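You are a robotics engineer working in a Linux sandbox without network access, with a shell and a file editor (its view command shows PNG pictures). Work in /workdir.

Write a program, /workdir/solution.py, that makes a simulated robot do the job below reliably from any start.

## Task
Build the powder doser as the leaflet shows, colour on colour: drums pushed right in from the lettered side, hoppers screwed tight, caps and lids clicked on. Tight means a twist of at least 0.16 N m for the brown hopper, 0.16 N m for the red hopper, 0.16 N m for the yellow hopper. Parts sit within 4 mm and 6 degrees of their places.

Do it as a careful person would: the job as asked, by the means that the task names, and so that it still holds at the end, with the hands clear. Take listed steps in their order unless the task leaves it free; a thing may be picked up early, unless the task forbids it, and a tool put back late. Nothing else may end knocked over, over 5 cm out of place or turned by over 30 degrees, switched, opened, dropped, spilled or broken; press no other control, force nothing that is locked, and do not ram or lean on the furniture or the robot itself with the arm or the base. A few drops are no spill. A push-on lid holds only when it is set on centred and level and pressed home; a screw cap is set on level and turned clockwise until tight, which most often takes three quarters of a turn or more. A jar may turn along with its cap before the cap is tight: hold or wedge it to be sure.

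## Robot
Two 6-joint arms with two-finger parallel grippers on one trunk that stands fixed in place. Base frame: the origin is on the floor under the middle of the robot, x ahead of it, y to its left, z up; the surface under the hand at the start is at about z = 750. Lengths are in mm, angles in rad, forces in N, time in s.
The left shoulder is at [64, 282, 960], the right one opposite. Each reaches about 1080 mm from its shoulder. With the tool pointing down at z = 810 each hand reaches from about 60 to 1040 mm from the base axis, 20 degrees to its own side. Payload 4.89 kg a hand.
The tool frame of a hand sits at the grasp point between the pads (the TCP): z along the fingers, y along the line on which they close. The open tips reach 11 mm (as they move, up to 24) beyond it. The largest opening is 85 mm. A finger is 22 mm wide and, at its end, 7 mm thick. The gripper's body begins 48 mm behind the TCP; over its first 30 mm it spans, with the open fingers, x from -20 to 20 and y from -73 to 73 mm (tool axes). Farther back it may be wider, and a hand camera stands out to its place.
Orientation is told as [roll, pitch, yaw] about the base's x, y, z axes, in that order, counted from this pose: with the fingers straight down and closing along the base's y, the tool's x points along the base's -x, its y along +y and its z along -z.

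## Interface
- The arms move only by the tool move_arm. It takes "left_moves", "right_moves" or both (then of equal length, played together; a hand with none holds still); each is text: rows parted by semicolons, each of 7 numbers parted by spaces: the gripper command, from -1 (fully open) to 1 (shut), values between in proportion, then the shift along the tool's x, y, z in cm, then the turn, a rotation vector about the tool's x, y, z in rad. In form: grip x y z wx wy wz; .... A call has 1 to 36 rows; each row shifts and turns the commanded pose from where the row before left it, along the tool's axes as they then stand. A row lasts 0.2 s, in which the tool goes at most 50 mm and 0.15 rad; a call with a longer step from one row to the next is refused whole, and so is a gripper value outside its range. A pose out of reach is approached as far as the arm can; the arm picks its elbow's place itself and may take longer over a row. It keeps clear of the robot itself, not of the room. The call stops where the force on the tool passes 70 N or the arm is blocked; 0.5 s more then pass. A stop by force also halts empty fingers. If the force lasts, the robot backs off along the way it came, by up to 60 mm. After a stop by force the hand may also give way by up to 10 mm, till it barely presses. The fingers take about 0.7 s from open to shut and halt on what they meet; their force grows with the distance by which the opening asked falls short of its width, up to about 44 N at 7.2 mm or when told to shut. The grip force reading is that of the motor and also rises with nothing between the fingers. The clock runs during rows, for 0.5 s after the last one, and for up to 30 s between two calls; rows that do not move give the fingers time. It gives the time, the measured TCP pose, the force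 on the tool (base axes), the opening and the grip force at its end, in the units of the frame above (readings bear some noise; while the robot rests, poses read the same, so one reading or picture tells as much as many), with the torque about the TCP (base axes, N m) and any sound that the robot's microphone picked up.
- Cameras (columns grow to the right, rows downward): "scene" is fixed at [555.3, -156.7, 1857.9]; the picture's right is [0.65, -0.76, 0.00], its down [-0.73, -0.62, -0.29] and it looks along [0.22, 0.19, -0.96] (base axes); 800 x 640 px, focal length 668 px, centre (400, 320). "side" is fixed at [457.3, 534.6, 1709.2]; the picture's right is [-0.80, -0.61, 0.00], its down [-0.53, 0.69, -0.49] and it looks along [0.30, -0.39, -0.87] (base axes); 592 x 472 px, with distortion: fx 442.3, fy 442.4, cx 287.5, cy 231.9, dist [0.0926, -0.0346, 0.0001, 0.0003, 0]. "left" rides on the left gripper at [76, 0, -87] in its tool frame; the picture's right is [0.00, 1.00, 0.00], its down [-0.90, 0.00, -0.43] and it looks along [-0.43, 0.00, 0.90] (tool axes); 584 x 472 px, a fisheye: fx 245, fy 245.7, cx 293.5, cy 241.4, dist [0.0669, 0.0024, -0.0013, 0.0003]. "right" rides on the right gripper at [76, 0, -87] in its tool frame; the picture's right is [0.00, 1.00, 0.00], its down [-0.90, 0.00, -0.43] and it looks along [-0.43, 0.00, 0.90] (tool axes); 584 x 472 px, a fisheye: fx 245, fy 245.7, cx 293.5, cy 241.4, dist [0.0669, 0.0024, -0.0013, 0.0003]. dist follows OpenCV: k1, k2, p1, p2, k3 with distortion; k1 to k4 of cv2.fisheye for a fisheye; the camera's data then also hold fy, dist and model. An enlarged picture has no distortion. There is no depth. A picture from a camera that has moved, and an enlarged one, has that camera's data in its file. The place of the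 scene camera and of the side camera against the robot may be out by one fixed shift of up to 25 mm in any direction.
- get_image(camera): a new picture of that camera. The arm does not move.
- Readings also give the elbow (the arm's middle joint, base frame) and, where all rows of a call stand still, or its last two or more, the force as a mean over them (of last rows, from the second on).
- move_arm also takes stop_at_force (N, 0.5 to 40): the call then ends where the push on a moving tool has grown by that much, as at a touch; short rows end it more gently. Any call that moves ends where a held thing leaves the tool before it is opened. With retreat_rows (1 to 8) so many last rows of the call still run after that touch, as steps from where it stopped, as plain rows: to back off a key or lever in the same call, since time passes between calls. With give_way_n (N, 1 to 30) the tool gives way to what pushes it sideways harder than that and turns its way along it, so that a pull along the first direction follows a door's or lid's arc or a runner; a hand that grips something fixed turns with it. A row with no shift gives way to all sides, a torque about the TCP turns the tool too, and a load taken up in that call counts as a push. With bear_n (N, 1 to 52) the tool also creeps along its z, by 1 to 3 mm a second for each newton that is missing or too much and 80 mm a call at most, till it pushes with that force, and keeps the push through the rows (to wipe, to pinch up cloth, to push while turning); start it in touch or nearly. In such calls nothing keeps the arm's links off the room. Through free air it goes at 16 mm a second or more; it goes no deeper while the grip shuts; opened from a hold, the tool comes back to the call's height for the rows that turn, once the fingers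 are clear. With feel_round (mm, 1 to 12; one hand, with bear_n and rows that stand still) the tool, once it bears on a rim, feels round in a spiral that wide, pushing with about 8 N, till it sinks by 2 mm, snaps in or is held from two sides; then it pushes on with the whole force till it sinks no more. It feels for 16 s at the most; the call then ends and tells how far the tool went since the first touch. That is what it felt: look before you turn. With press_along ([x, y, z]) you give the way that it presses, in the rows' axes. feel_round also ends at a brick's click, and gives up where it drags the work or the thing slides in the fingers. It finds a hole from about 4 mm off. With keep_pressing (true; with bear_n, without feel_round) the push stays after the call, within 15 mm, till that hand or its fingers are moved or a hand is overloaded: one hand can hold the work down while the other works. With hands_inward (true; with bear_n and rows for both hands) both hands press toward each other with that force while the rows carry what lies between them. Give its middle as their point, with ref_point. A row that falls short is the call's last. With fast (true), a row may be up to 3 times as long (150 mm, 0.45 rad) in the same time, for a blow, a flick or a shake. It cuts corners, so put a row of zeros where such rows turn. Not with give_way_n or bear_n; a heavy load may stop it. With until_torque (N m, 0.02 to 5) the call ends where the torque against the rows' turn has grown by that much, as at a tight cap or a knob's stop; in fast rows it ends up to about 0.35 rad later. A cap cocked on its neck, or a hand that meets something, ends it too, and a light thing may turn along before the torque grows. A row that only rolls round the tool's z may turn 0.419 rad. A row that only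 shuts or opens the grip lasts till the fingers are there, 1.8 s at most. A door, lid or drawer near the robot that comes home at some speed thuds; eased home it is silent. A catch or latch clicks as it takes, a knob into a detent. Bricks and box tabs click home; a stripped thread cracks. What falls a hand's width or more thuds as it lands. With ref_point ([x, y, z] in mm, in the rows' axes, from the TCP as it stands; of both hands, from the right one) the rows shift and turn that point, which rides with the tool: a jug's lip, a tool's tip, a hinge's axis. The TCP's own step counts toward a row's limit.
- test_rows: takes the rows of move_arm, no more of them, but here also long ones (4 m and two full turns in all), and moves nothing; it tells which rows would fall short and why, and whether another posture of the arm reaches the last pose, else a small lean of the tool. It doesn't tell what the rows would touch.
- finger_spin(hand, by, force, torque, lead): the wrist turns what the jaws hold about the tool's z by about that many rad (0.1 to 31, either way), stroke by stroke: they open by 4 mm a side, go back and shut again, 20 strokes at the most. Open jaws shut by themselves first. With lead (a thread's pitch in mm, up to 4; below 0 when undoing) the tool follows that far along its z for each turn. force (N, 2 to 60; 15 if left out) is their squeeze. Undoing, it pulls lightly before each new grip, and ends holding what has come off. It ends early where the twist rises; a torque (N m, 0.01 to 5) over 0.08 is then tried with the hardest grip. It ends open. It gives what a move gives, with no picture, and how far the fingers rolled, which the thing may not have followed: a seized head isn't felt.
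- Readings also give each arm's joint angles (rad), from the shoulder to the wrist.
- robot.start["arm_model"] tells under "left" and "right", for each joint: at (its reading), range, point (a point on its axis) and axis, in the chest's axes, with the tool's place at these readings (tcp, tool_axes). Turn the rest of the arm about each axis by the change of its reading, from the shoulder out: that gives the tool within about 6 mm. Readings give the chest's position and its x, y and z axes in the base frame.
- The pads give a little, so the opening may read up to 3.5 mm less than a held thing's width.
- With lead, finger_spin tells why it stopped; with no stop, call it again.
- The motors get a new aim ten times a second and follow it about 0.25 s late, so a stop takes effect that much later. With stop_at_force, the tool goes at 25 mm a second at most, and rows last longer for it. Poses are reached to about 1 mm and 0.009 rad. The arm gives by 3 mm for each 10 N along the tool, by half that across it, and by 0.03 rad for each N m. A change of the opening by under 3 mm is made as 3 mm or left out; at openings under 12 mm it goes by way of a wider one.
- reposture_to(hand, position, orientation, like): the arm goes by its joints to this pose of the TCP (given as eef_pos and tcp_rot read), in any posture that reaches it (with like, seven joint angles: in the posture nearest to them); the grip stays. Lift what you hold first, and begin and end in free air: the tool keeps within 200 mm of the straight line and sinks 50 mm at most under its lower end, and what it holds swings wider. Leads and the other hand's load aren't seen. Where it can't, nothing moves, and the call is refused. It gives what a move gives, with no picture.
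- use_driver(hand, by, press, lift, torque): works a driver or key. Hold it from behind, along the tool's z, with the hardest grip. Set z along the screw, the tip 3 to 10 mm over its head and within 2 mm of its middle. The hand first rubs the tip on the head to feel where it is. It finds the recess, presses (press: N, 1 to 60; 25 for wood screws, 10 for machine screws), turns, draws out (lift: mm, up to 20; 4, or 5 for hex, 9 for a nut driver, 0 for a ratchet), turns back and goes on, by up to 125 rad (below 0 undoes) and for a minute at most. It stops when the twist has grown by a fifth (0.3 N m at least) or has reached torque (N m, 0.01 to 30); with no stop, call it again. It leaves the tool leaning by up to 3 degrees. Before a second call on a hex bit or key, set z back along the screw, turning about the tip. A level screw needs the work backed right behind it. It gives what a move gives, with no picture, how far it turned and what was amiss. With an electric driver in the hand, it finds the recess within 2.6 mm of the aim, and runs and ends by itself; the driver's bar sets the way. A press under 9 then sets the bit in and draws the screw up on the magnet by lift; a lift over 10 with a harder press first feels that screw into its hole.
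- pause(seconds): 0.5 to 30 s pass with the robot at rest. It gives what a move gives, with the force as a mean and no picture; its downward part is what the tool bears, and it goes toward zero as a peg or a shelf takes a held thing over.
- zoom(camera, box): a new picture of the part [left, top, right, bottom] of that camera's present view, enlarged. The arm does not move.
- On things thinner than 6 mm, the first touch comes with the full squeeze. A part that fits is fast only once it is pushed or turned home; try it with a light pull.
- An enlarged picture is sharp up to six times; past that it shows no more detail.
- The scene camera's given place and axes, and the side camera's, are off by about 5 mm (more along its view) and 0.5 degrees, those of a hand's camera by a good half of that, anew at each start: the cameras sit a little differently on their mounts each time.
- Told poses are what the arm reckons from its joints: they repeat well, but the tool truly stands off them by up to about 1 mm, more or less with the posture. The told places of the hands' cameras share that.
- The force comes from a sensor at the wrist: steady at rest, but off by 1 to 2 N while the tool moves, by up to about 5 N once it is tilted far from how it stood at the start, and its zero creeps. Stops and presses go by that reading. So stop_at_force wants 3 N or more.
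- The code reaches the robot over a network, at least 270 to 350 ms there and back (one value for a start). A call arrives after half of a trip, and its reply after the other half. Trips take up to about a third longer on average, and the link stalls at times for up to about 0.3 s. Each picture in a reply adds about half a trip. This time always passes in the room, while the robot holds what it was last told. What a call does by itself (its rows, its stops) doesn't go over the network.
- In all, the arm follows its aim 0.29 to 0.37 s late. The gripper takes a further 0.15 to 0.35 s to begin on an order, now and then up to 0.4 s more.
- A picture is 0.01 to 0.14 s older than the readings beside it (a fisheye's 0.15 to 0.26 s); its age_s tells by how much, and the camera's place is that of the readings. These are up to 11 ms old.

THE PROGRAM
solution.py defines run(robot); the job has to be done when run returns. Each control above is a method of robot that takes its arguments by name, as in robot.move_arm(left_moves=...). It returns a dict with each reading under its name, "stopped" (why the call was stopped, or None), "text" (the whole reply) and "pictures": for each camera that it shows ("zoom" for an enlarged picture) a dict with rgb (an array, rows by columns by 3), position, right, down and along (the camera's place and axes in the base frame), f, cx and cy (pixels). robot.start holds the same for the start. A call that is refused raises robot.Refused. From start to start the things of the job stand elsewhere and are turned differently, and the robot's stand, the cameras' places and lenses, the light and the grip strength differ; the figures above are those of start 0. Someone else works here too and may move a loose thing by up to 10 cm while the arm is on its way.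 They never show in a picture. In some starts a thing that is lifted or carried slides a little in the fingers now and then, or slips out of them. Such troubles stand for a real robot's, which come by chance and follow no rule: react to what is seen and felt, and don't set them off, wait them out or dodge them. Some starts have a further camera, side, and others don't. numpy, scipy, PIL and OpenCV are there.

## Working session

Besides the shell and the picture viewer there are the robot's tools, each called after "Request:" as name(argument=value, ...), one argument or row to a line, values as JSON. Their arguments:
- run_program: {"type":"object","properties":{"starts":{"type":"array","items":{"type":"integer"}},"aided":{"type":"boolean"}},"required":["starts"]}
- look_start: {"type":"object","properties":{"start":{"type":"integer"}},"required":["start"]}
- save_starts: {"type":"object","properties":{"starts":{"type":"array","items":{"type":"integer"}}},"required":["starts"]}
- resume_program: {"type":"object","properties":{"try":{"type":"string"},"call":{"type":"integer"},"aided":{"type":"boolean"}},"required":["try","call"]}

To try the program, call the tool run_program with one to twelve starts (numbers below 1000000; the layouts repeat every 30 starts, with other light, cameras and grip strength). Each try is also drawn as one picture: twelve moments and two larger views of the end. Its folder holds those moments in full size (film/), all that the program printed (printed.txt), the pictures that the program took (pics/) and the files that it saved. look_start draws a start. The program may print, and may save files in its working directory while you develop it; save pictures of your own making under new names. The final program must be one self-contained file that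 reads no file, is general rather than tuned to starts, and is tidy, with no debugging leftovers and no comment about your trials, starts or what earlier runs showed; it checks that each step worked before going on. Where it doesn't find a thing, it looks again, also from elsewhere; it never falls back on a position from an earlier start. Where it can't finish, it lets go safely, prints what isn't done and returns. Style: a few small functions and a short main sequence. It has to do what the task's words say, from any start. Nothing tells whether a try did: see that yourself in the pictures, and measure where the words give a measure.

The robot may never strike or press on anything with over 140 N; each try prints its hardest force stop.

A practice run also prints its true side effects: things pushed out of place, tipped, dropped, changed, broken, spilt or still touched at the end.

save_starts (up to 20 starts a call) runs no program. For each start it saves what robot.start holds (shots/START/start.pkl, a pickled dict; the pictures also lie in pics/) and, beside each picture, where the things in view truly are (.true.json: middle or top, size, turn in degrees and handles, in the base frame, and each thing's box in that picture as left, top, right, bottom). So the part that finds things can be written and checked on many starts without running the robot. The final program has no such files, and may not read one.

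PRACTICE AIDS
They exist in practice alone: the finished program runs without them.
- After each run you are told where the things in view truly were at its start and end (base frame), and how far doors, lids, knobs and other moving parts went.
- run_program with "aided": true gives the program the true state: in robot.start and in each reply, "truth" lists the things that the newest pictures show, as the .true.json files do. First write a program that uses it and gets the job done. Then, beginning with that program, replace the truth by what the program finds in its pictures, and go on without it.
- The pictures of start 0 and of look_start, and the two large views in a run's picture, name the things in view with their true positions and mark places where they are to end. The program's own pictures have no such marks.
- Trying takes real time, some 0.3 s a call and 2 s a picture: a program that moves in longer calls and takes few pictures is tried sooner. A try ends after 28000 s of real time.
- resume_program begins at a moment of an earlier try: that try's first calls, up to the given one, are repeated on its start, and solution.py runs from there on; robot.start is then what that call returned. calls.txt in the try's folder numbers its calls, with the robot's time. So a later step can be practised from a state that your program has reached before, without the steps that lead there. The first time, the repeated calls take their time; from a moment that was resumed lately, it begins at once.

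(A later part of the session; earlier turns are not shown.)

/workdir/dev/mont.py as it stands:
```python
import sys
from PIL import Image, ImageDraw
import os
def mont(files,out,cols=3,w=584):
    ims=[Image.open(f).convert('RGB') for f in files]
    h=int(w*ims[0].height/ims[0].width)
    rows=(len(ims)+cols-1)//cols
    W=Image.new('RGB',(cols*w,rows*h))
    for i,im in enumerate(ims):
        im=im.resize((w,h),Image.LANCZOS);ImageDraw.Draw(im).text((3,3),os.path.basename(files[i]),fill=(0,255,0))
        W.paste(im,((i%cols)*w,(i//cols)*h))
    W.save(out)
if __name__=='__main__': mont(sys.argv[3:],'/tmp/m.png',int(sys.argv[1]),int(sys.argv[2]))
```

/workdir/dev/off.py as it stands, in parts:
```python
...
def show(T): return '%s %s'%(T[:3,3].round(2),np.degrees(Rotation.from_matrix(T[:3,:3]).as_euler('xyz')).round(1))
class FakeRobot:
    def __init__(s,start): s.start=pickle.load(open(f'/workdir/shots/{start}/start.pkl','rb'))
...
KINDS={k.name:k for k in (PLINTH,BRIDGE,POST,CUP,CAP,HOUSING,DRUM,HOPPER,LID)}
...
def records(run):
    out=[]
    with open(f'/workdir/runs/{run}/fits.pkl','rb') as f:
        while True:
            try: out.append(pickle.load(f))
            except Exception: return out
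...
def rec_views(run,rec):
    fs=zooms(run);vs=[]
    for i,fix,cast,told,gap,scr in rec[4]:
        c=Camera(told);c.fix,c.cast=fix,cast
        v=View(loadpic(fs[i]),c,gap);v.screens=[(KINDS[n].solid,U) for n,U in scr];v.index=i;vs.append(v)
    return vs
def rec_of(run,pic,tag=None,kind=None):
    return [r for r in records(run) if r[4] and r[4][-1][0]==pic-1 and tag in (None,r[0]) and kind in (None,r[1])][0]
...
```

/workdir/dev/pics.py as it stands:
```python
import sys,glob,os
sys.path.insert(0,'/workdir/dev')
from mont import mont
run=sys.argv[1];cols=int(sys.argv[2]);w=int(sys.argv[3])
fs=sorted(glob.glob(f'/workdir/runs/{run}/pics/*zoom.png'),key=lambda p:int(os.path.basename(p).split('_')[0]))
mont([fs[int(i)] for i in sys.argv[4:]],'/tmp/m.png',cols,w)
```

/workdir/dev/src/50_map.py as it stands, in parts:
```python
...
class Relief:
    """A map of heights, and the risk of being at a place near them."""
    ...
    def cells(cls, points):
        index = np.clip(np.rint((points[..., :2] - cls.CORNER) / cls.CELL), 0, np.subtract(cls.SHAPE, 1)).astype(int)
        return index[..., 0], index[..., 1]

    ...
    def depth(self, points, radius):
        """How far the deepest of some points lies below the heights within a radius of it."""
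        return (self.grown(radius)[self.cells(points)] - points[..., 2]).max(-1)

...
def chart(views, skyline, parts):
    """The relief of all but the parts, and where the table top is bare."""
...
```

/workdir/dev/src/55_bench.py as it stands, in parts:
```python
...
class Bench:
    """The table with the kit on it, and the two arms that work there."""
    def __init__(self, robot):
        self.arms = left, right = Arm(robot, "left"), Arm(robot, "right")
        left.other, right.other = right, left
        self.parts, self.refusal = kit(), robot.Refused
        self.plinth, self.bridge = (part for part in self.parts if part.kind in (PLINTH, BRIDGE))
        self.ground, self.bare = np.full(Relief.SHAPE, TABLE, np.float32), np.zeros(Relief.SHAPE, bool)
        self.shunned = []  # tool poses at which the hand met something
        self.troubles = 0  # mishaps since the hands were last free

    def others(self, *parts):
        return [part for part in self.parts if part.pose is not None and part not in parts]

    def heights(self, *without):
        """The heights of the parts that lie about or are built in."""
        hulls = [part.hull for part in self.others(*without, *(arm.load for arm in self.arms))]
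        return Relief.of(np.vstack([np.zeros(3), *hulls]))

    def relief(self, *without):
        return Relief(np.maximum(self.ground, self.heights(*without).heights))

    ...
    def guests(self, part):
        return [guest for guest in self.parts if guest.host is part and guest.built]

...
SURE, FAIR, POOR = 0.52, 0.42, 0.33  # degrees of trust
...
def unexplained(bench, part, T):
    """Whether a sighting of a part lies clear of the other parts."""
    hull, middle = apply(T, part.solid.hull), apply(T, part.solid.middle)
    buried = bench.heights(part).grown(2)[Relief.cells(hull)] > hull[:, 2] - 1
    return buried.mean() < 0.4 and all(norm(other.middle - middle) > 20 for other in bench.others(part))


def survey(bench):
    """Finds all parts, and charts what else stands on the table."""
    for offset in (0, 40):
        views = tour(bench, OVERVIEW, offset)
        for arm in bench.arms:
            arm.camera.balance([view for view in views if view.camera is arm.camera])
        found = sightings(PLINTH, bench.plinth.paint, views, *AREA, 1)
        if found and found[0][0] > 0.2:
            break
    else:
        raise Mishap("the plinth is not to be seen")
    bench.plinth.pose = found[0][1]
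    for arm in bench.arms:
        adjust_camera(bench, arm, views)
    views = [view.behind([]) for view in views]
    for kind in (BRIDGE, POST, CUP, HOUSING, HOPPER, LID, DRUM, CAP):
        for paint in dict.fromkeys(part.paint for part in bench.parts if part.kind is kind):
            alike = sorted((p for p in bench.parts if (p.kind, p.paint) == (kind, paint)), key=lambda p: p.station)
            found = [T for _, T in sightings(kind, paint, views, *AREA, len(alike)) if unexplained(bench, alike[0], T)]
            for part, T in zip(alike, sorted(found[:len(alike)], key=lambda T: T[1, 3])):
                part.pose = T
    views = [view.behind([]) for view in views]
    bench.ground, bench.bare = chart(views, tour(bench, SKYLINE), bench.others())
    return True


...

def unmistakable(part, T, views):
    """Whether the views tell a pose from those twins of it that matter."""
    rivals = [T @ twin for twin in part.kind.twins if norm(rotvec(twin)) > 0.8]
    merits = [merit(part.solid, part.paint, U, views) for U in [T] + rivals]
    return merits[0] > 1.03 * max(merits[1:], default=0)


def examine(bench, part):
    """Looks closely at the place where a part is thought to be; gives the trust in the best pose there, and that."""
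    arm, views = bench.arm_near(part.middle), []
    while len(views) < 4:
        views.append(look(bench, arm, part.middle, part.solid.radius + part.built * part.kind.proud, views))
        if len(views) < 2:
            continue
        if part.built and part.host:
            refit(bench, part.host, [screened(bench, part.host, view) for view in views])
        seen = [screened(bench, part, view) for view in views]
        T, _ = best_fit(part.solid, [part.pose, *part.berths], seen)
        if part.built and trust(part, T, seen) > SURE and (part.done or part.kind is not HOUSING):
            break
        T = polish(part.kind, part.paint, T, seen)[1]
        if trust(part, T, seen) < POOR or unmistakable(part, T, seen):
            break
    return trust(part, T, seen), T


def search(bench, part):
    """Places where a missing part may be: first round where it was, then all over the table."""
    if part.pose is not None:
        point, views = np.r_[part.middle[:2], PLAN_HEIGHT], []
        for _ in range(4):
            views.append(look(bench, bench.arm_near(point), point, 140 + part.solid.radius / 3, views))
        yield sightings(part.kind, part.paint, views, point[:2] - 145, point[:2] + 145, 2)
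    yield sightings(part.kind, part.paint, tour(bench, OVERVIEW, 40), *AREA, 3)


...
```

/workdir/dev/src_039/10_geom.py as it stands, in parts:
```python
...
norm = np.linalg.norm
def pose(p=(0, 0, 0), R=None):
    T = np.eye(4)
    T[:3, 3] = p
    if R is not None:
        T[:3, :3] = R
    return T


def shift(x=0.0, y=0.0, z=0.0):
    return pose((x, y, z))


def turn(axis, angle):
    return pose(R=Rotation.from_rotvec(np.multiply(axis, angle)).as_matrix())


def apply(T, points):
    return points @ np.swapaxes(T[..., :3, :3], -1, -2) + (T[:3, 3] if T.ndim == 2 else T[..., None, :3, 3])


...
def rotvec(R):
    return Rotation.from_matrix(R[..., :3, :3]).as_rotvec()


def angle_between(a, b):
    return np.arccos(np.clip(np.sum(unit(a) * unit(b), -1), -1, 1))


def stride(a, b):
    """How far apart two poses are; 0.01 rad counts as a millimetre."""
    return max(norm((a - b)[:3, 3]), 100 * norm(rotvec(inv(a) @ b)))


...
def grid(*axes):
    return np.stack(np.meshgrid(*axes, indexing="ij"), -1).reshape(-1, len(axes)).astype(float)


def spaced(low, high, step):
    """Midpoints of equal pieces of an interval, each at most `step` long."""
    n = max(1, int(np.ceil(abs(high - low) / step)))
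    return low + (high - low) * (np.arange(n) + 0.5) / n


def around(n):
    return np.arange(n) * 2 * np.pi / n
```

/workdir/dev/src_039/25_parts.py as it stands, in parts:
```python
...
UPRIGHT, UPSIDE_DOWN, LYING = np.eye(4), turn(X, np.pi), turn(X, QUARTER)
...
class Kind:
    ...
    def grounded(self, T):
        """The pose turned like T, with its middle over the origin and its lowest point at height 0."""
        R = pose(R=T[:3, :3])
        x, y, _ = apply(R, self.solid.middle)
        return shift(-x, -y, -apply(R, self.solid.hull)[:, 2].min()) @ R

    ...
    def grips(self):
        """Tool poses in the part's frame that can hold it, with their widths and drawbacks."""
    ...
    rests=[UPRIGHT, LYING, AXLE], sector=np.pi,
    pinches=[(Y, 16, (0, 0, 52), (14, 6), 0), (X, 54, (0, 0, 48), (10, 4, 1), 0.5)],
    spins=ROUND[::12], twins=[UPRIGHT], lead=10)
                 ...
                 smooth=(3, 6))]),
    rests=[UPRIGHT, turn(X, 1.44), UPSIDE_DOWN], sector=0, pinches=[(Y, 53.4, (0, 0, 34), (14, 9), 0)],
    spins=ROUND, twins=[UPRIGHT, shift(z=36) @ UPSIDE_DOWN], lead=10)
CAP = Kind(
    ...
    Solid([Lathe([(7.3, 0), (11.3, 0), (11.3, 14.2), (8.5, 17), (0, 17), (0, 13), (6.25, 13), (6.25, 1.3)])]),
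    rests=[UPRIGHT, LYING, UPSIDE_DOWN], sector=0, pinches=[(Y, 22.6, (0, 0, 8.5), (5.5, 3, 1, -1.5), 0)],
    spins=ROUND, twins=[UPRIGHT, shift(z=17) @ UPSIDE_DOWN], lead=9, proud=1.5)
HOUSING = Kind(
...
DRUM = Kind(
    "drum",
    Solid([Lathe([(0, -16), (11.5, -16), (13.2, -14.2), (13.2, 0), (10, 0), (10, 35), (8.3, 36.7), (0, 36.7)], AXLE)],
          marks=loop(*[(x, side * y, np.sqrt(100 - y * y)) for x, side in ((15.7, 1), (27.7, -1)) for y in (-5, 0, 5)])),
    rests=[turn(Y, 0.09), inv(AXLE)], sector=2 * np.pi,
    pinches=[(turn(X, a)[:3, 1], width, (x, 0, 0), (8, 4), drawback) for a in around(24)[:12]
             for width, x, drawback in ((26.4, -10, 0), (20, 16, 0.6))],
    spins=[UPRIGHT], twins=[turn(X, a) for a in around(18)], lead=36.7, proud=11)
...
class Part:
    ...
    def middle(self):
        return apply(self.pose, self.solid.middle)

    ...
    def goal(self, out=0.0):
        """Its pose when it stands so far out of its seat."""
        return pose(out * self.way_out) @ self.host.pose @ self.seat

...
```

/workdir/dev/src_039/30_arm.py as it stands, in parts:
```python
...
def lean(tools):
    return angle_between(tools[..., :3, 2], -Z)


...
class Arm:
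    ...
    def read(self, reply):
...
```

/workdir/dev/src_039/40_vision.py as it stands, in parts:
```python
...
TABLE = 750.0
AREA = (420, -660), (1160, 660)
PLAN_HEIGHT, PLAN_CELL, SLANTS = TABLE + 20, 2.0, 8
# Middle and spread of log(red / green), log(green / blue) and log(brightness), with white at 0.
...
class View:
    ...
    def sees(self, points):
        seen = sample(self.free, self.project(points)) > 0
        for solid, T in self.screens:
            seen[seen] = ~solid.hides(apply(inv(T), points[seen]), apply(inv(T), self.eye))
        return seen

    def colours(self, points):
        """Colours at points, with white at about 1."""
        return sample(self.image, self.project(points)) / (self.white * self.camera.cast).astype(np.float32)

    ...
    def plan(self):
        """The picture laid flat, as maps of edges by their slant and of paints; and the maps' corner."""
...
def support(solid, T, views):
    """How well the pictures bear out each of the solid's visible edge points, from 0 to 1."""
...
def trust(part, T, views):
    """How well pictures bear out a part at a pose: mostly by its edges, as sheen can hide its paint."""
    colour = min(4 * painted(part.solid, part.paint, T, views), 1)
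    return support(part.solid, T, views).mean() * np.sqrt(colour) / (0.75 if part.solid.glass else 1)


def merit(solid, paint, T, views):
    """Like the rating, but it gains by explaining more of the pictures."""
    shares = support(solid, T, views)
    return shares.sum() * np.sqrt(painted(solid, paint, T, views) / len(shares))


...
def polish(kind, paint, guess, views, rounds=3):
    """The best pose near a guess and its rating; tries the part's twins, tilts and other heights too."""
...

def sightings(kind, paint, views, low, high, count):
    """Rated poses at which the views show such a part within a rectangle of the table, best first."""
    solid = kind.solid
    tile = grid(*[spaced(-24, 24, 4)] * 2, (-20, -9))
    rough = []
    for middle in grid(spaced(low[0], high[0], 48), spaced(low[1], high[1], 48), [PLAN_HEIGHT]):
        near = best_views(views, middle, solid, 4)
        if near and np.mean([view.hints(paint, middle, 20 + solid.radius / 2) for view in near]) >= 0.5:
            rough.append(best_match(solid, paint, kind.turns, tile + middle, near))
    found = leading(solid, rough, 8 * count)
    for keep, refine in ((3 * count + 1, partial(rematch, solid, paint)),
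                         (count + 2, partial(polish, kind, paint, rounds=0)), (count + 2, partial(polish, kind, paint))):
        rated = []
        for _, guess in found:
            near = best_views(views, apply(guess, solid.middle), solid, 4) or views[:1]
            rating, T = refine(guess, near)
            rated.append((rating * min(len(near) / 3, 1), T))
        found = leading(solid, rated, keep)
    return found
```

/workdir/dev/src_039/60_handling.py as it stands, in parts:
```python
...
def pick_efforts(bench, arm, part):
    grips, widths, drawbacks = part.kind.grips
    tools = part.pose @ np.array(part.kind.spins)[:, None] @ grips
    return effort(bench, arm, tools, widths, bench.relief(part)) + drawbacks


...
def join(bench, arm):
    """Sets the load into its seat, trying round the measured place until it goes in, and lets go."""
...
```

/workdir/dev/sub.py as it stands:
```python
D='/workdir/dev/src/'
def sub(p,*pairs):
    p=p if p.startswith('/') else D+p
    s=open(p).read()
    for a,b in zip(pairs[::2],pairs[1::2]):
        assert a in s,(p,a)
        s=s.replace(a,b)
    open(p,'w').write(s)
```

```bash
cd /workdir; export OMP_NUM_THREADS=1; cat > dev/t_bore.py <<'E'
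exec(open('/workdir/dev/off.py').read())
G=grid([-21.8],range(-16,17,2),range(3,32,2))
def shades(T,v):
    ang=angle_between(v.eye-apply(T,G.mean(0)),-T[:3,0])
    P=apply(T,G);ok=v.sees(P)
    if ang>1.45 or ok.mean()<.8: return None
    L=np.log(v.colours(P).sum(1)+.05)[ok];y,z=(G[ok,1:]-[0,17]).T
    A=np.c_[y*0+1,y,z,y*y,z*z,y*z];res=L-A@np.linalg.lstsq(A,L,rcond=None)[0]
    ind=np.hypot(y,z)<10.5
    c=np.linalg.lstsq(np.c_[A,ind],L,rcond=None)[0][-1]
    return ang,np.median(np.abs(res)),-c,res.std(),np.median(L[~ind])-np.median(L[ind]),np.median(L[~ind])-np.percentile(L[ind],25)
rows=[]
for d in sorted(glob.glob('/workdir/runs/03[34]_start*')):
    run=os.path.basename(d)
    if run in('033_start14',):continue
    for r in records(run):
        if r[0]=='examine' and r[1]=='housing':
            vs=rec_views(run,r);T=r[3]
            if support(HOUSING.solid,T,vs).mean()<.45 or vs[-1].index>200 and run!='034_start2': continue
            rows.append((run,r[2],vs[-1].index,[[s for s in (shades(T@U,v) for v in vs) if s] for U in HOUSING.twins]))
pickle.dump(rows,open('/tmp/bore.pkl','wb'))
E
python dev/t_bore.py; python - <<'E'
import pickle,numpy as np
np.set_printoptions(linewidth=200,suppress=True)
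rows=pickle.load(open('/tmp/bore.pkl','rb'))
lab=[]
for r in rows:
    m=[max([s[5] for s in f if s[0]<1.36],default=-9) for f in r[3]];k=int(np.argmax(m))
    if m[k]<.33: k=None if m[0]>-9 else 0
    if k is not None: lab+=[(i==k,*s) for i,f in enumerate(r[3]) for s in f]
    else: print('undecided',r[:3],np.round(m,2))
lab=np.array(lab)
for lo,hi in ((0,1.2),(1.2,1.33),(1.33,1.45)):
  for j in range(2,7):
    q=lab[(lab[:,1]>lo)&(lab[:,1]<=hi)]
    print(hi,j,'bore',np.percentile(q[q[:,0]==1,j],[0,5,20,50]).round(3),'plain',np.percentile(q[q[:,0]==0,j],[50,90,98,100]).round(3))
E
```

```text
undecided ('033_start0', 'brown', 164) [ 0.17  0.13  0.04 -9.  ]
undecided ('033_start19', 'yellow', 141) [ 0.3  -9.    0.07  0.07]
undecided ('034_start18', 'brown', 134) [ 0.16  0.1  -9.    0.08]
1.2 2 bore [0.115 0.126 0.16  0.193] plain [0.017 0.029 0.036 0.113]
1.2 3 bore [0.087 0.214 0.248 0.298] plain [0.002 0.014 0.03  0.042]
1.2 4 bore [0.17  0.186 0.241 0.288] plain [0.025 0.043 0.056 0.249]
1.2 5 bore [0.191 0.371 0.435 0.52 ] plain [0.033 0.129 0.155 0.274]
1.2 6 bore [0.515 0.664 0.735 0.934] plain [0.071 0.197 0.275 0.392]
1.33 2 bore [0.087 0.121 0.148 0.176] plain [0.014 0.025 0.038 0.052]
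1.33 3 bore [0.126 0.162 0.219 0.282] plain [0.007 0.027 0.035 0.041]
1.33 4 bore [0.165 0.194 0.239 0.306] plain [0.023 0.043 0.067 0.116]
1.33 5 bore [0.161 0.244 0.299 0.378] plain [0.036 0.089 0.196 0.204]
1.33 6 bore [0.372 0.564 0.748 0.89 ] plain [0.092 0.167 0.234 0.238]
1.45 2 bore [0.043 0.086 0.112 0.136] plain [0.024 0.034 0.045 0.09 ]
1.45 3 bore [0.121 0.186 0.232 0.381] plain [0.012 0.041 0.061 0.069]
1.45 4 bore [0.105 0.161 0.183 0.233] plain [0.036 0.054 0.076 0.115]
1.45 5 bore [0.198 0.249 0.328 0.538] plain [0.031 0.128 0.176 0.193]
1.45 6 bore [0.234 0.368 0.497 0.706] plain [0.117 0.162 0.257 0.279]
```

```bash
cd /workdir; export OMP_NUM_THREADS=1; python - <<'E'
exec(open('/workdir/dev/sub.py').read())
sub('55_bench.py','''def unmistakable(part, T, views):
    """Whether the views tell a pose from those twins of it that matter."""
    rivals = [T @ twin for twin in part.kind.twins if norm(rotvec(twin)) > 0.8]
    merits = [merit(part.solid, part.paint, U, views) for U in [T] + rivals]
    return merits[0] > 1.03 * max(merits[1:], default=0)
''','''def bore_contrast(T, views):
    """How much a housing's bore, if it were there, stands out from the face round it; nan if that face is unseen."""
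    y, z = grid(range(-16, 17, 2), range(-14, 15, 2)).T
    points = apply(T, np.c_[np.full(len(y), -21.8), y, z + 17])
    terms, found = np.c_[np.hypot(y, z) < 10.5, y ** 0, y, z, y * y, z * z, y * z], []
    for view in views:
        seen = view.sees(points)
        if seen.mean() > 0.8 and angle_between(points.mean(0) - view.eye, T[:3, 0]) < 1.45:
            shades = np.log(view.colours(points).sum(1) + 0.05)
            found.append(np.linalg.lstsq(terms[seen], shades[seen], rcond=None)[0][0])
    return abs(np.mean(found)) if found else np.nan


def likeliest_twin(bench, part, T, views):
    """The twin of a pose that the views speak for, and whether they tell it from the others."""
    if part.kind is not HOUSING:
        rivals = [T @ twin for twin in part.kind.twins if norm(rotvec(twin)) > 0.8]
        merits = [merit(part.solid, part.paint, U, views) for U in [T] + rivals]
        return T, merits[0] > 1.03 * max(merits[1:], default=0)
    twins = sorted((T @ twin for twin in part.kind.twins), key=lambda U: stride(U, part.pose))
    if bench.guests(part):
        return twins[0], True
    contrasts = np.nan_to_num([bore_contrast(U, views) for U in twins], nan=0.09)
    return twins[contrasts.argmax()], contrasts.max() > 0.12 or np.sort(contrasts)[-2] < 0.06
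''','''        T = polish(part.kind, part.paint, T, seen)[1]
        if trust(part, T, seen) < POOR or unmistakable(part, T, seen):
''','''        T, plain = likeliest_twin(bench, part, polish(part.kind, part.paint, T, seen)[1], seen)
        if trust(part, T, seen) < POOR or plain:
''','''        self.shunned = []''','''        self.area = np.array([(420.0, -660.0), (1160.0, 660.0)])  # where on the table parts may lie
        self.shunned = []''',
'''bench.plinth.paint, views, *AREA, 1)''','''bench.plinth.paint, views, bench.area, 1)''',
'''    bench.plinth.pose = found[0][1]
''','''    bench.plinth.pose = found[0][1]
    bench.area[0, 0] = max(bench.area[0, 0], bench.plinth.middle[0] - 345)
''','''            found = [T for _, T in sightings(kind, paint, views, *AREA, len(alike)) if unexplained(bench, alike[0], T)]
''','''            found = sightings(kind, paint, views, bench.area, len(alike))
            found = [T for _, T in found if unexplained(bench, alike[0], T)]
''','''views, point[:2] - 145, point[:2] + 145, 2)''','''views, np.clip(point[:2] + [[-145], [145]], *bench.area), 2)''',
'''OVERVIEW, 40), *AREA, 3)''','''OVERVIEW, 40), bench.area, 3)''')
sub('40_vision.py','''AREA = (420, -660), (1160, 660)
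''','','def sightings(kind, paint, views, low, high, count):','def sightings(kind, paint, views, area, count):',
'grid(spaced(low[0], high[0], 48), spaced(low[1], high[1], 48), [PLAN_HEIGHT])','grid(*(spaced(low, high, 48) for low, high in area.T), [PLAN_HEIGHT])')
E
grep -n "MISHAP\|thud" runs/034_start10/log.txt | cut -c1-200 | head; awk '$1>=1150' runs/034_start10/log.txt | grep -n -A28 "thud" | cut -c1-190 | head -50
```

```text
118:   494 c236 p87 MISHAP the bridge slipped out of the fingers
337:  1456 c674 p229      move_arm {} stopped in row 7 (right hand): the held thing left the tool; the commanded pose is now the measured one heard: thud
338:  1456 c674 p229 MISHAP the drum slipped out of the fingers
344:  1516 c696 p239 MISHAP there is no safe way to get at it
348:  1544 c706 p243 MISHAP there is no safe way to get at it
352:  1571 c716 p247 MISHAP there is no safe way to get at it
356:  1600 c726 p251 MISHAP there is no safe way to get at it
360:  1628 c736 p255 MISHAP there is no safe way to get at it
364:  1655 c746 p259 MISHAP there is no safe way to get at it
368:  1676 c754 p262 MISHAP there is no safe way to get at it
40:  1456 c674 p229      move_arm {} stopped in row 7 (right hand): the held thing left the tool; the commanded pose is now the measured one heard: thud
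41-  1456 c674 p229 MISHAP the drum slipped out of the fingers
42-  1456 c674 p229 STEP advance drum -85.0 wall 1936 cpu 148
43-  1466 c680 p231   examine drum r0.22 n2 [ 726.9 -177.7  910.5] [-156.6  -21.9    5.6] moved 73.0 true-err [  52.5 -122.8   46.3]
44-  1492 c688 p235   sight drum white 0.47@[ 661 -231  762] 0.24@[ 883 -216  760] 0.24@[ 881 -117  761] 0.23@[ 642 -235  774]
45-  1516 c696 p239   examine drum r0.65 n4 [ 671.4 -232.4  763. ] [-80.6   6.3 175.9] moved 209.0 true-err [ 1.2  1.3 -1.2]
46-  1516 c696 p239   cost plan 26.9
47-  1516 c696 p239 MISHAP there is no safe way to get at it
48-  1516 c696 p239 STEP advance drum -85.0 wall 1989 cpu 155
49-  1544 c706 p243   examine drum r0.71 n4 [ 671.3 -232.7  762.7] [-127.7    6.7  175.5] moved 82.2 true-err [ 1.1  1.1 -1.5]
50-  1544 c706 p243   cost plan 28.2
51-  1544 c706 p243 MISHAP there is no safe way to get at it
52-  1544 c706 p243 STEP advance drum -85.0 wall 2011 cpu 158
53-  1571 c716 p247   examine drum r0.68 n4 [ 671.4 -232.5  762.7] [ 87.5   6.3 175.6] moved 252.6 true-err [ 1.1  1.3 -1.4]
54-  1571 c716 p247   cost plan 27.8
55-  1571 c716 p247 MISHAP there is no safe way to get at it
56-  1571 c716 p247 STEP advance drum -85.0 wall 2033 cpu 160
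57-  1600 c726 p251   examine drum r0.72 n4 [ 671.6 -232.8  762.8] [-70.9   6.3 175.6] moved 276.5 true-err [ 1.3  1.  -1.4]
58-  1600 c726 p251   cost plan 29.1
59-  1600 c726 p251 MISHAP there is no safe way to get at it
60-  1600 c726 p251 STEP advance drum -85.0 wall 2058 cpu 163
61-  1628 c736 p255   examine drum r0.74 n4 [ 671.2 -232.4  762.8] [112.1   6.6 175.6] moved 308.9 true-err [ 1.   1.3 -1.4]
62-  1628 c736 p255   cost plan 28.0
63-  1628 c736 p255 MISHAP there is no safe way to get at it
64-  1628 c736 p255 STEP advance drum -85.0 wall 2081 cpu 166
65-  1655 c746 p259   examine drum r0.77 n4 [ 671.4 -232.6  762.6] [-117.9    6.3  175.6] moved 226.8 true-err [ 1.2  1.2 -1.5]
66-  1655 c746 p259   cost plan 29.6
67-  1655 c746 p259 MISHAP there is no safe way to get at it
68-  1655 c746 p259 STEP advance drum -85.0 wall 2102 cpu 169
```

```bash
cd /workdir; export OMP_NUM_THREADS=1; python dev/pics.py 034_start10 4 400 231 232 233 234 235 236 237 238; cat dev/mock.py; grep -h "slipped\|shifted" runs/03[34]_start*/printed.txt | sort | uniq -c
```

```text
exec(open('/workdir/dev/off.py').read())
import traceback
class Refused(Exception): pass
class Mock:
    Refused=Refused
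    def __init__(s,start):
        s.start=FakeRobot(start).start;s.state={k:v for k,v in s.start.items() if k!='pictures'};s.calls=s.rows=s.pics=0;s.stop={'left':0,'right':0}
    def reply(s,**k): s.calls+=1;return {**s.state,'stopped':None,'text':'',**k}
    def move_arm(s,left_moves=None,right_moves=None,**o):
        n='left' if left_moves else 'right';T=pose(s.state[n+'_eef_pos'],Rotation.from_euler('xyz',s.state[n+'_tcp_rot']).as_matrix()@DOWN)
        for row in (left_moves or right_moves).split(';'):
            v=np.array(row.split(),float);assert norm(v[1:4])<=5 and norm(v[4:])<=.15,v;s.rows+=1
            T=T@pose(v[1:4]*10,Rotation.from_rotvec(v[4:]).as_matrix())
            if not np.isfinite(Posture(1 if n=='left' else -1,T).strain): print('   !unreachable row',n,show(T))
        s.state[n+'_eef_pos']=T[:3,3];s.state[n+'_tcp_rot']=Rotation.from_matrix(T[:3,:3]@DOWN.T).as_euler('xyz')
        g=(1-v[0])*42.5
        if g>1: s.stop[n]=0
        s.state[n+'_finger_gap']=max(g,s.stop[n])
        return s.reply(text="heard: snap" if 'bear_n' in o else '')
    def finger_spin(s,**k): return s.reply(stopped='torque asked')
class Dummy:
    def __init__(s,arm): s.eye=(arm.pose@arm.camera.mount)[:3,3]
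    def behind(s,x): return s
def _pic(arm,points,margin=12): arm.robot.pics+=1;return Dummy(arm)
Arm.picture=_pic
def refit(*a): return True
def weigh_up(*a): pass
def examine(bench,part):
    arm,views=bench.arm_near(part.middle),[]
    for _ in range(2): views.append(look(bench,arm,part.middle,part.solid.radius,views))
    if part.kind is LID and abs(part.pose[2,2]-np.cos(1.25))<.05: LOG.append('!tips');return .6,shift(*part.middle[:2],TABLE)@LID.stances[0]
    return .6,part.pose
_clasp=clasp
def clasp(arm,part,width): arm.robot.stop[arm.name]=width;_clasp(arm,part,width)
_pinch=pinch
def pinch(bench,arm,part): _pinch(bench,arm,part);part.fast=True;part.sink()
def _feel(arm,goal,force,step=1.5):
    f=sys._getframe(1).f_code.co_name
    if f=='set_down' and step==4: arm.move(goal,step=step);return False
    if f=='set_down': goal=shift(z=12)@goal
    if f=='poke': goal=shift(x=-4)@goal
    if f=='join' and arm.load.kind is not DRUM: goal=shift(z=3)@goal
    if f=='press': goal=shift(z=7)@goal
    arm.move(goal,step=step);return f in('set_down','press','join')
Arm.feel=_feel
_easiest=easiest
LOG=[]
def easiest(cost):
    f=sys._getframe(1).f_code.co_name
    if f!='look' or cost.min()>4.5: LOG.append('%s %.1f'%(f,cost.min()))
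    return _easiest(cost)
_pick=pick
def pick(bench,part,*c):
    arm=_pick(bench,part,*c);LOG.append('[%s w%.0f l%.2f]'%(arm.name[0],arm.width,lean(arm.pose)));return arm
_go=Arm.go
def go(arm,*goals,**o):
    if sys._getframe(1).f_code.co_name=='travel':
        l=sys._getframe(1).f_locals;r=[arm.pose,*goals];way=np.vstack([arm.between(a,b,np.linspace(0,1,30)) for a,b in zip(r,r[1:])])
        d=l['relief'].depth(apply(way,l['points']),4).max();k=links_depth(arm.posture(way),l['relief']).max()
        if d>-5 or k>0: LOG.append('!route(%s %.0f %.0f)'%(sys._getframe(2).f_code.co_name,d,k))
    _go(arm,*goals,**o)
Arm.go=go
_outlook=outlook
def outlook(b,a,T):
    r=_outlook(b,a,T);d=(r-T)[:3,3];OUT.setdefault(a.load.kind.name,[]).append('%d/%d'%(round(d[0]),round(d[2])));return r
OUT={}
_drag=drag
def drag(b,p,d): LOG.append('DRAG %s %.0f'%(p,d));_drag(b,p,d)
_attempt=attempt
def attempt(bench,step,*a):
    r=_attempt(bench,step,*a)
    t=' '.join(LOG)
    if t and (VERBOSE or '!' in t or 'DRAG' in t or 'look' in t or bench.troubles or max([float(x) for x in t.split() if x.replace('.','').isdigit()])>2.5): print('  ',a[0] if a else '',r,t)
    LOG.clear();return r
def survey(bench):
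    found=found_parts(START);bench.ground,bench.bare=pickle.load(open(f'/workdir/dev/found/chart{START}.pkl','rb'))
    for key in {(p.kind,p.paint) for p in bench.parts}:
        A=sorted([p for p in bench.parts if (p.kind,p.paint)==key],key=lambda p:p.station);B=sorted([p for p in found if (p.kind,p.paint)==key],key=lambda p:p.pose[1,3])
        for a,b in zip(A,B): a.pose=b.pose;a.rating=.5
    if 'flip' in sys.argv:
        for p,k in zip(bench.parts[-3:],(1,2,2)): p.pose=shift(*p.middle[:2],p.hull[:,2].min())@LID.grounded(LID.rests[k])
    for arm in bench.arms: arm.move(arm.rest)
    return True
VERBOSE='v' in sys.argv
for START in [int(a) for a in sys.argv[1:] if a.isdigit()]:
    r=Mock(START);t=time.time();print('START',START);run(r);print('  ',{k:' '.join(v) for k,v in OUT.items()});OUT.clear();print('  calls',r.calls,'rows',r.rows,'pics',r.pics,'cpu %.0f'%(time.time()-t))
      1 Mishap: the bridge slipped out of the fingers
      1 Mishap: the brown hopper slipped out of the fingers
      1 Mishap: the brown housing slipped out of the fingers
      1 Mishap: the drum slipped out of the fingers
      1 Mishap: the red lid slipped out of the fingers
      1 Mishap: the yellow housing slipped out of the fingers
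      1 Trying again: something slipped in the right hand
      1 Trying again: the brown housing slipped out of the fingers
      1 Trying again: the brown lid slipped out of the fingers
      1 Trying again: the drum slipped out of the fingers
      2 Trying again: the red housing slipped out of the fingers
      1 Trying again: the yellow hopper slipped out of the fingers
```

View /tmp/m.png

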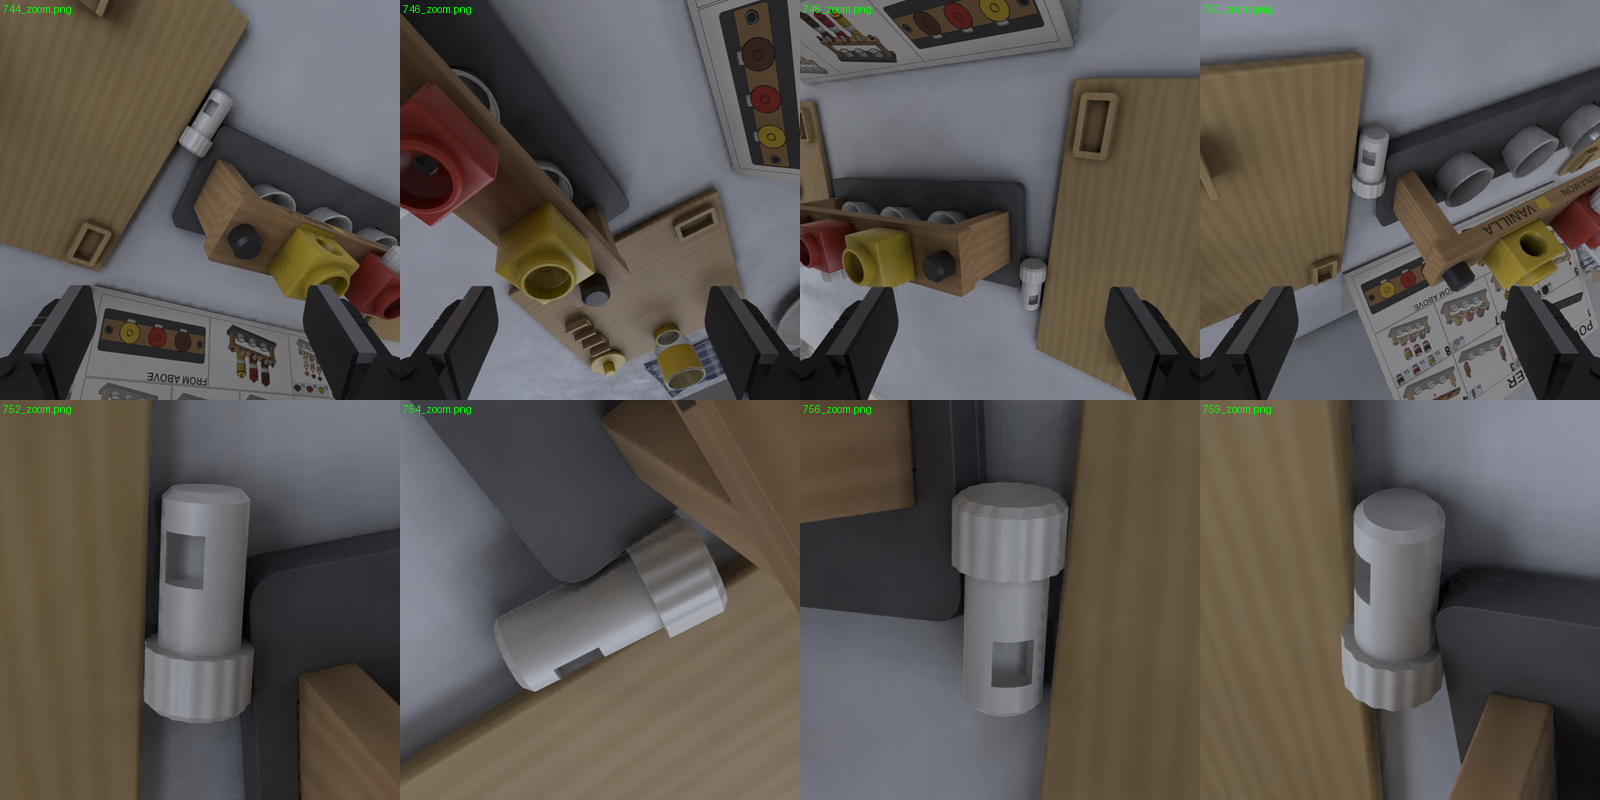

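```bash
cd /workdir; export OMP_NUM_THREADS=1; grep -B7 "slipped" runs/03[34]_start*/log.txt | grep "clasp\|slipped\|in hand" | cut -c1-120 | sed 's/runs.//;s/.log.txt//' | awk '{print $1,$2,$5,$6,$7,$8,$9}' | head -50
cat > dev/t_drop.py <<'E'
exec(open('/workdir/dev/off.py').read())
def scene(run,kind):
    s=int(run.split('start')[1]);b=Bench.__new__(Bench);r=FakeRobot(s);r.Refused=Exception;Bench.__init__(b,r)
    c=np.load(f'/workdir/runs/{run}/chart.npz');b.ground,b.bare=c['ground'],c['bare']
    P=pickle.load(open(f'/workdir/runs/{run}/parts.pkl','rb'))
    for p,(n,c,T) in zip(b.parts,P): p.pose=T
    b.plinth.pose=shift(min(810-b.plinth.pose[0,3],0))@b.plinth.pose
    mine=[p for p in b.parts if p.kind is kind][-1]
    for p in b.parts[1:]:
        if p is mine: break
        p.pose=p.goal();p.built=p.done=True
    return b,mine
def drops(b,part,n,rng):
    H=b.relief(part);out=[];k=part.kind;x0,y0=b.plinth.middle[:2]
    while len(out)<n:
        T=turn(Z,rng.uniform(0,7))@k.grounded(k.rests[rng.integers(len(k.rests))]@k.twins[rng.integers(len(k.twins))])
        xy=np.array([x0+rng.normal(-40,90),y0+rng.normal(0,220)]);z=H.heights[Relief.cells(xy)]
        if z>767 or abs(xy[1])>560 or xy[0]<x0-300: continue
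        hull=apply(T,k.solid.hull);T0=shift(*xy,z)
        if H.depth(apply(T0,hull),0)>1: continue
        a=rng.uniform(0,7);d=np.array([np.cos(a),np.sin(a),0])
        for _ in range(int(rng.uniform(0,60))):
            if H.depth(apply(T0,hull)+2*d,0)>1: break
            T0=pose(2*d)@T0
        T0[2,3]=max(H.heights[Relief.cells(T0[:3,3])],750);T0[2,3]+=max(H.depth(apply(T0,hull),0),0)
        out.append(T0@T)
    return out
if __name__=='__main__':
  for kind in [KINDS[a] for a in sys.argv[1:]]:
    rng=np.random.default_rng(1);res=[];t=time.time()
    for run in ('034_start10','034_start16','034_start7'):
        b,part=scene(run,kind)
        for T in drops(b,part,25,rng):
            part.pose=T;c=min(pick_efforts(b,a,part).min() for a in b.arms)
            res.append((c,*(part.middle-b.plinth.pose[:3,3]),T[2,2]))
    res=np.array(res);print(kind.name,len(kind.grips[0]),'grips; >5 %.2f >12 %.2f >25 %.2f'%tuple((res[:,0]>x).mean() for x in (5,12,25)),'%.0fs'%(time.time()-t))
    print('   ',' '.join('%.0f@(%.0f,%.0f,%.0f|%.1f)'%tuple(r) for r in res[res[:,0]>12]),flush=True)
E
python dev/t_drop.py cap drum housing & python dev/t_drop.py lid hopper cup upright > /tmp/b.txt; wait; cat /tmp/b.txt
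```

```text
033_start0- 825 clasp right red housing gap
033_start0- 827 in hand red housing r0.63
033_start0: 830 MISHAP the red housing slipped
033_start0- 1036 clasp left brown housing gap
033_start0: 1038 MISHAP the brown housing slipped
033_start0- 1542 clasp right drum gap 26.0/26.4
033_start0: 1544 MISHAP the drum slipped out
033_start3- 774 clasp right red housing gap
033_start3- 776 in hand red housing r0.65
033_start3: 779 MISHAP the red housing slipped
033_start8- 1838 clasp right yellow hopper gap
033_start8: 1839 MISHAP the yellow hopper slipped
033_start8- 2126 clasp left brown lid gap
033_start8- 2128 in hand brown lid r0.74
033_start8: 2132 MISHAP the brown lid slipped
034_start10- 490 clasp right bridge gap 56.0/56.0
034_start10: 494 MISHAP the bridge slipped out
034_start10- 1449 clasp right drum gap 25.2/26.4
034_start10- 1454 in hand drum r0.75 slid
034_start10: 1456 MISHAP the drum slipped out
034_start11- 1660 clasp left brown hopper gap
034_start11- 1664 in hand brown hopper r0.69
034_start11: 1667 MISHAP the brown hopper slipped
034_start16- 2267 clasp left red lid gap
034_start16- 2271 in hand red lid r0.63
034_start16: 2274 MISHAP the red lid slipped
034_start6- 859 clasp left brown housing gap
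034_start6- 864 in hand brown housing r0.66
034_start6: 868 MISHAP the brown housing slipped
034_start6- 999 clasp right yellow housing gap
034_start6- 1004 in hand yellow housing r0.61
034_start6: 1006 MISHAP the yellow housing slipped
cap 192 grips; >5 0.13 >12 0.12 >25 0.04 8s
    17@(-44,-292,23|0.0) 31@(-26,175,23|-0.0) 21@(-75,164,13|-0.0) 16@(-17,177,9|1.0) 19@(175,-6,12|0.0) 22@(-130,-285,12|0.0) 38@(-41,238,22|-0.0) 18@(72,30,12|-0.0) 28@(-84,-321,19|1.0)
drum 1872 grips; >5 0.01 >12 0.01 >25 0.00 5s
    19@(152,144,14|-0.2)
housing 192 grips; >5 0.01 >12 0.01 >25 0.00 2s
    19@(89,63,22|0.0)
lid 114 grips; >5 0.04 >12 0.03 >25 0.01 5s
    101@(71,76,14|-1.0) 16@(166,-84,15|-0.8)
hopper 222 grips; >5 0.00 >12 0.00 >25 0.00 8s
    
cup 96 grips; >5 0.39 >12 0.39 >25 0.01 5s
    22@(-310,-435,19|-1.0) 22@(-207,-60,19|-1.0) 22@(-135,120,19|-1.0) 22@(-271,283,19|-1.0) 22@(-84,-1,19|-1.0) 22@(30,-68,34|-1.0) 23@(62,-227,29|-1.0) 22@(-308,44,19|-1.0) 22@(-165,150,19|-1.0) 22@(-125,173,19|-1.0) 22@(-241,168,19|-1.0) 22@(130,138,35|-1.0) 22@(-82,134,19|-1.0) 22@(-116,148,19|-1.0) 22@(-311,-221,19|-1.0) 23@(81,427,29|-1.0) 22@(-30,-48,34|-1.0) 22@(-203,-152,18|-1.0) 24@(58,249,28|-1.0) 22@(-201,245,18|-1.0) 26@(68,-267,39|-0.1) 22@(-257,-215,18|-1.0) 23@(-143,-51,18|-1.0) 22@(-203,-149,18|-1.0) 14@(-74,-262,39|-0.1) 22@(-195,-31,18|-1.0) 18@(115,403,39|-0.1) 22@(-39,-40,34|-1.0) 22@(-272,151,18|-1.0)
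upright 224 grips; >5 0.11 >12 0.11 >25 0.05 2s
    20@(-39,-18,43|0.0) 28@(5,-351,39|0.0) 18@(-101,60,9|0.0) 99@(-13,200,19|0.0) 31@(18,-248,38|0.0) 76@(-42,197,19|0.0) 25@(-88,-25,9|0.0) 18@(85,364,19|0.0)
```

```bash
cd /workdir; export OMP_NUM_THREADS=1; python - <<'E'
exec(open('/workdir/dev/sub.py').read())
sub('25_parts.py','''    pinches=[(Y, 16, (0, 0, 52), (14, 6), 0), (X, 54, (0, 0, 48), (10, 4, 1), 0.5)],''',
'''    pinches=[(Y, 16, (0, 0, 52), (14, 6), 0), (X, 54, (0, 0, 48), (10, 4, 1), 0.5), (X, 54, (0, 0, 22), (4, -2), 3)],''',
'''    rests=[UPRIGHT, turn(X, 1.44), UPSIDE_DOWN], sector=0, pinches=[(Y, 53.4, (0, 0, 34), (14, 9), 0)],''',
'''    rests=[UPRIGHT, turn(X, 1.44), UPSIDE_DOWN], sector=0,
    pinches=[(Y, 53.4, (0, 0, 34), (14, 9), 0), (Y, 44.6, (0, 0, 7), (4, 1), 3)],''',
'''    rests=[UPRIGHT, LYING, UPSIDE_DOWN], sector=0, pinches=[(Y, 22.6, (0, 0, 8.5), (5.5, 3, 1, -1.5), 0)],''',
'''    rests=[UPRIGHT, LYING, UPSIDE_DOWN], sector=0,
    pinches=[(Y, 22.6, (0, 0, 8.5), (5.5, 3, 1, -1.5), 0), (Z, 17, (0, 0, 8.5), (6, 0, -4), 3)],''',
'''    pinches=[(turn(X, a)[:3, 1], width, (x, 0, 0), (8, 4), drawback) for a in around(24)[:12]
             for width, x, drawback in ((26.4, -10, 0), (20, 16, 0.6))],''',
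'''    pinches=[(turn(X, a)[:3, 1], *pinch) for a in around(24)[:12] for pinch in
             ((26.4, (-10, 0, 0), (8, 4), 0), (20, (16, 0, 0), (8, 4), 0.6), (20, (29, 0, 0), (4, 1), 3))]
    + [(X, 52.7, (10.35, 0, 0), (5, 0, -3), 3)],''')
E
cat > /tmp/t.py <<'E'
__name__='x';exec(open('/workdir/dev/t_drop.py').read())
b,part=scene('034_start10',DRUM);r=rec_of('034_start10',239,'examine');part.pose=r[3]
P=[x for x in records('034_start10') if x[1]=='plinth'][-1][3];b.put(b.plinth,P)
for a in b.arms:
    c=pick_efforts(b,a,part)[0];G,W,D=DRUM.grips
    for i in np.argsort(c)[:4]: print(a.name,c[i].round(1),W[i],show(part.pose@G[i]),lean(part.pose@G[i]).round(2))
print(plan(b,part))
E
python /tmp/t.py; python dev/t_drop.py cap drum & python dev/t_drop.py cup upright > /tmp/b.txt; wait; cat /tmp/b.txt
```

```text
left 5.9 52.7 [ 659.29 -233.12  777.74] [173.7  -5.6  86.5] 0.15
left 6.1 52.7 [ 659.29 -233.12  777.74] [-173.7    5.6  -93.5] 0.15
left 6.2 52.7 [ 658.71 -233.57  782.69] [173.7  -5.6  86.5] 0.15
left 6.4 52.7 [ 658.71 -233.57  782.69] [-173.7    5.6  -93.5] 0.15
right 4.3 52.7 [ 658.46 -238.92  781.45] [173.3 -20.5  88.3] 0.38
right 4.3 52.7 [ 658.46 -238.92  781.45] [-173.3   20.5  -91.7] 0.38
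right 4.6 52.7 [ 658.08 -239.96  784.24] [173.3 -20.5  88.3] 0.38
right 4.6 52.7 [ 658.08 -239.96  784.24] [-173.3   20.5  -91.7] 0.38
((np.int64(1), np.int64(0), np.int64(2883)), array([ 3.31,  3.39,  3.93,  4.81,  4.82,  4.82,  4.81,  4.82,  4.82,  4.81,  4.82,  4.82,  4.81,  4.82,  4.82,  4.81,  4.  ,  3.38, 11.09]))
cap 336 grips; >5 0.09 >12 0.03 >25 0.01 12s
    16@(-17,177,9|1.0) 28@(-84,-321,19|1.0)
drum 2928 grips; >5 0.00 >12 0.00 >25 0.00 7s
    
cup 132 grips; >5 0.01 >12 0.00 >25 0.00 8s
    
upright 308 grips; >5 0.07 >12 0.07 >25 0.04 3s
    20@(-39,-18,43|0.0) 28@(5,-351,39|0.0) 75@(-13,200,19|0.0) 31@(18,-248,38|0.0) 23@(-88,-25,9|0.0)
```

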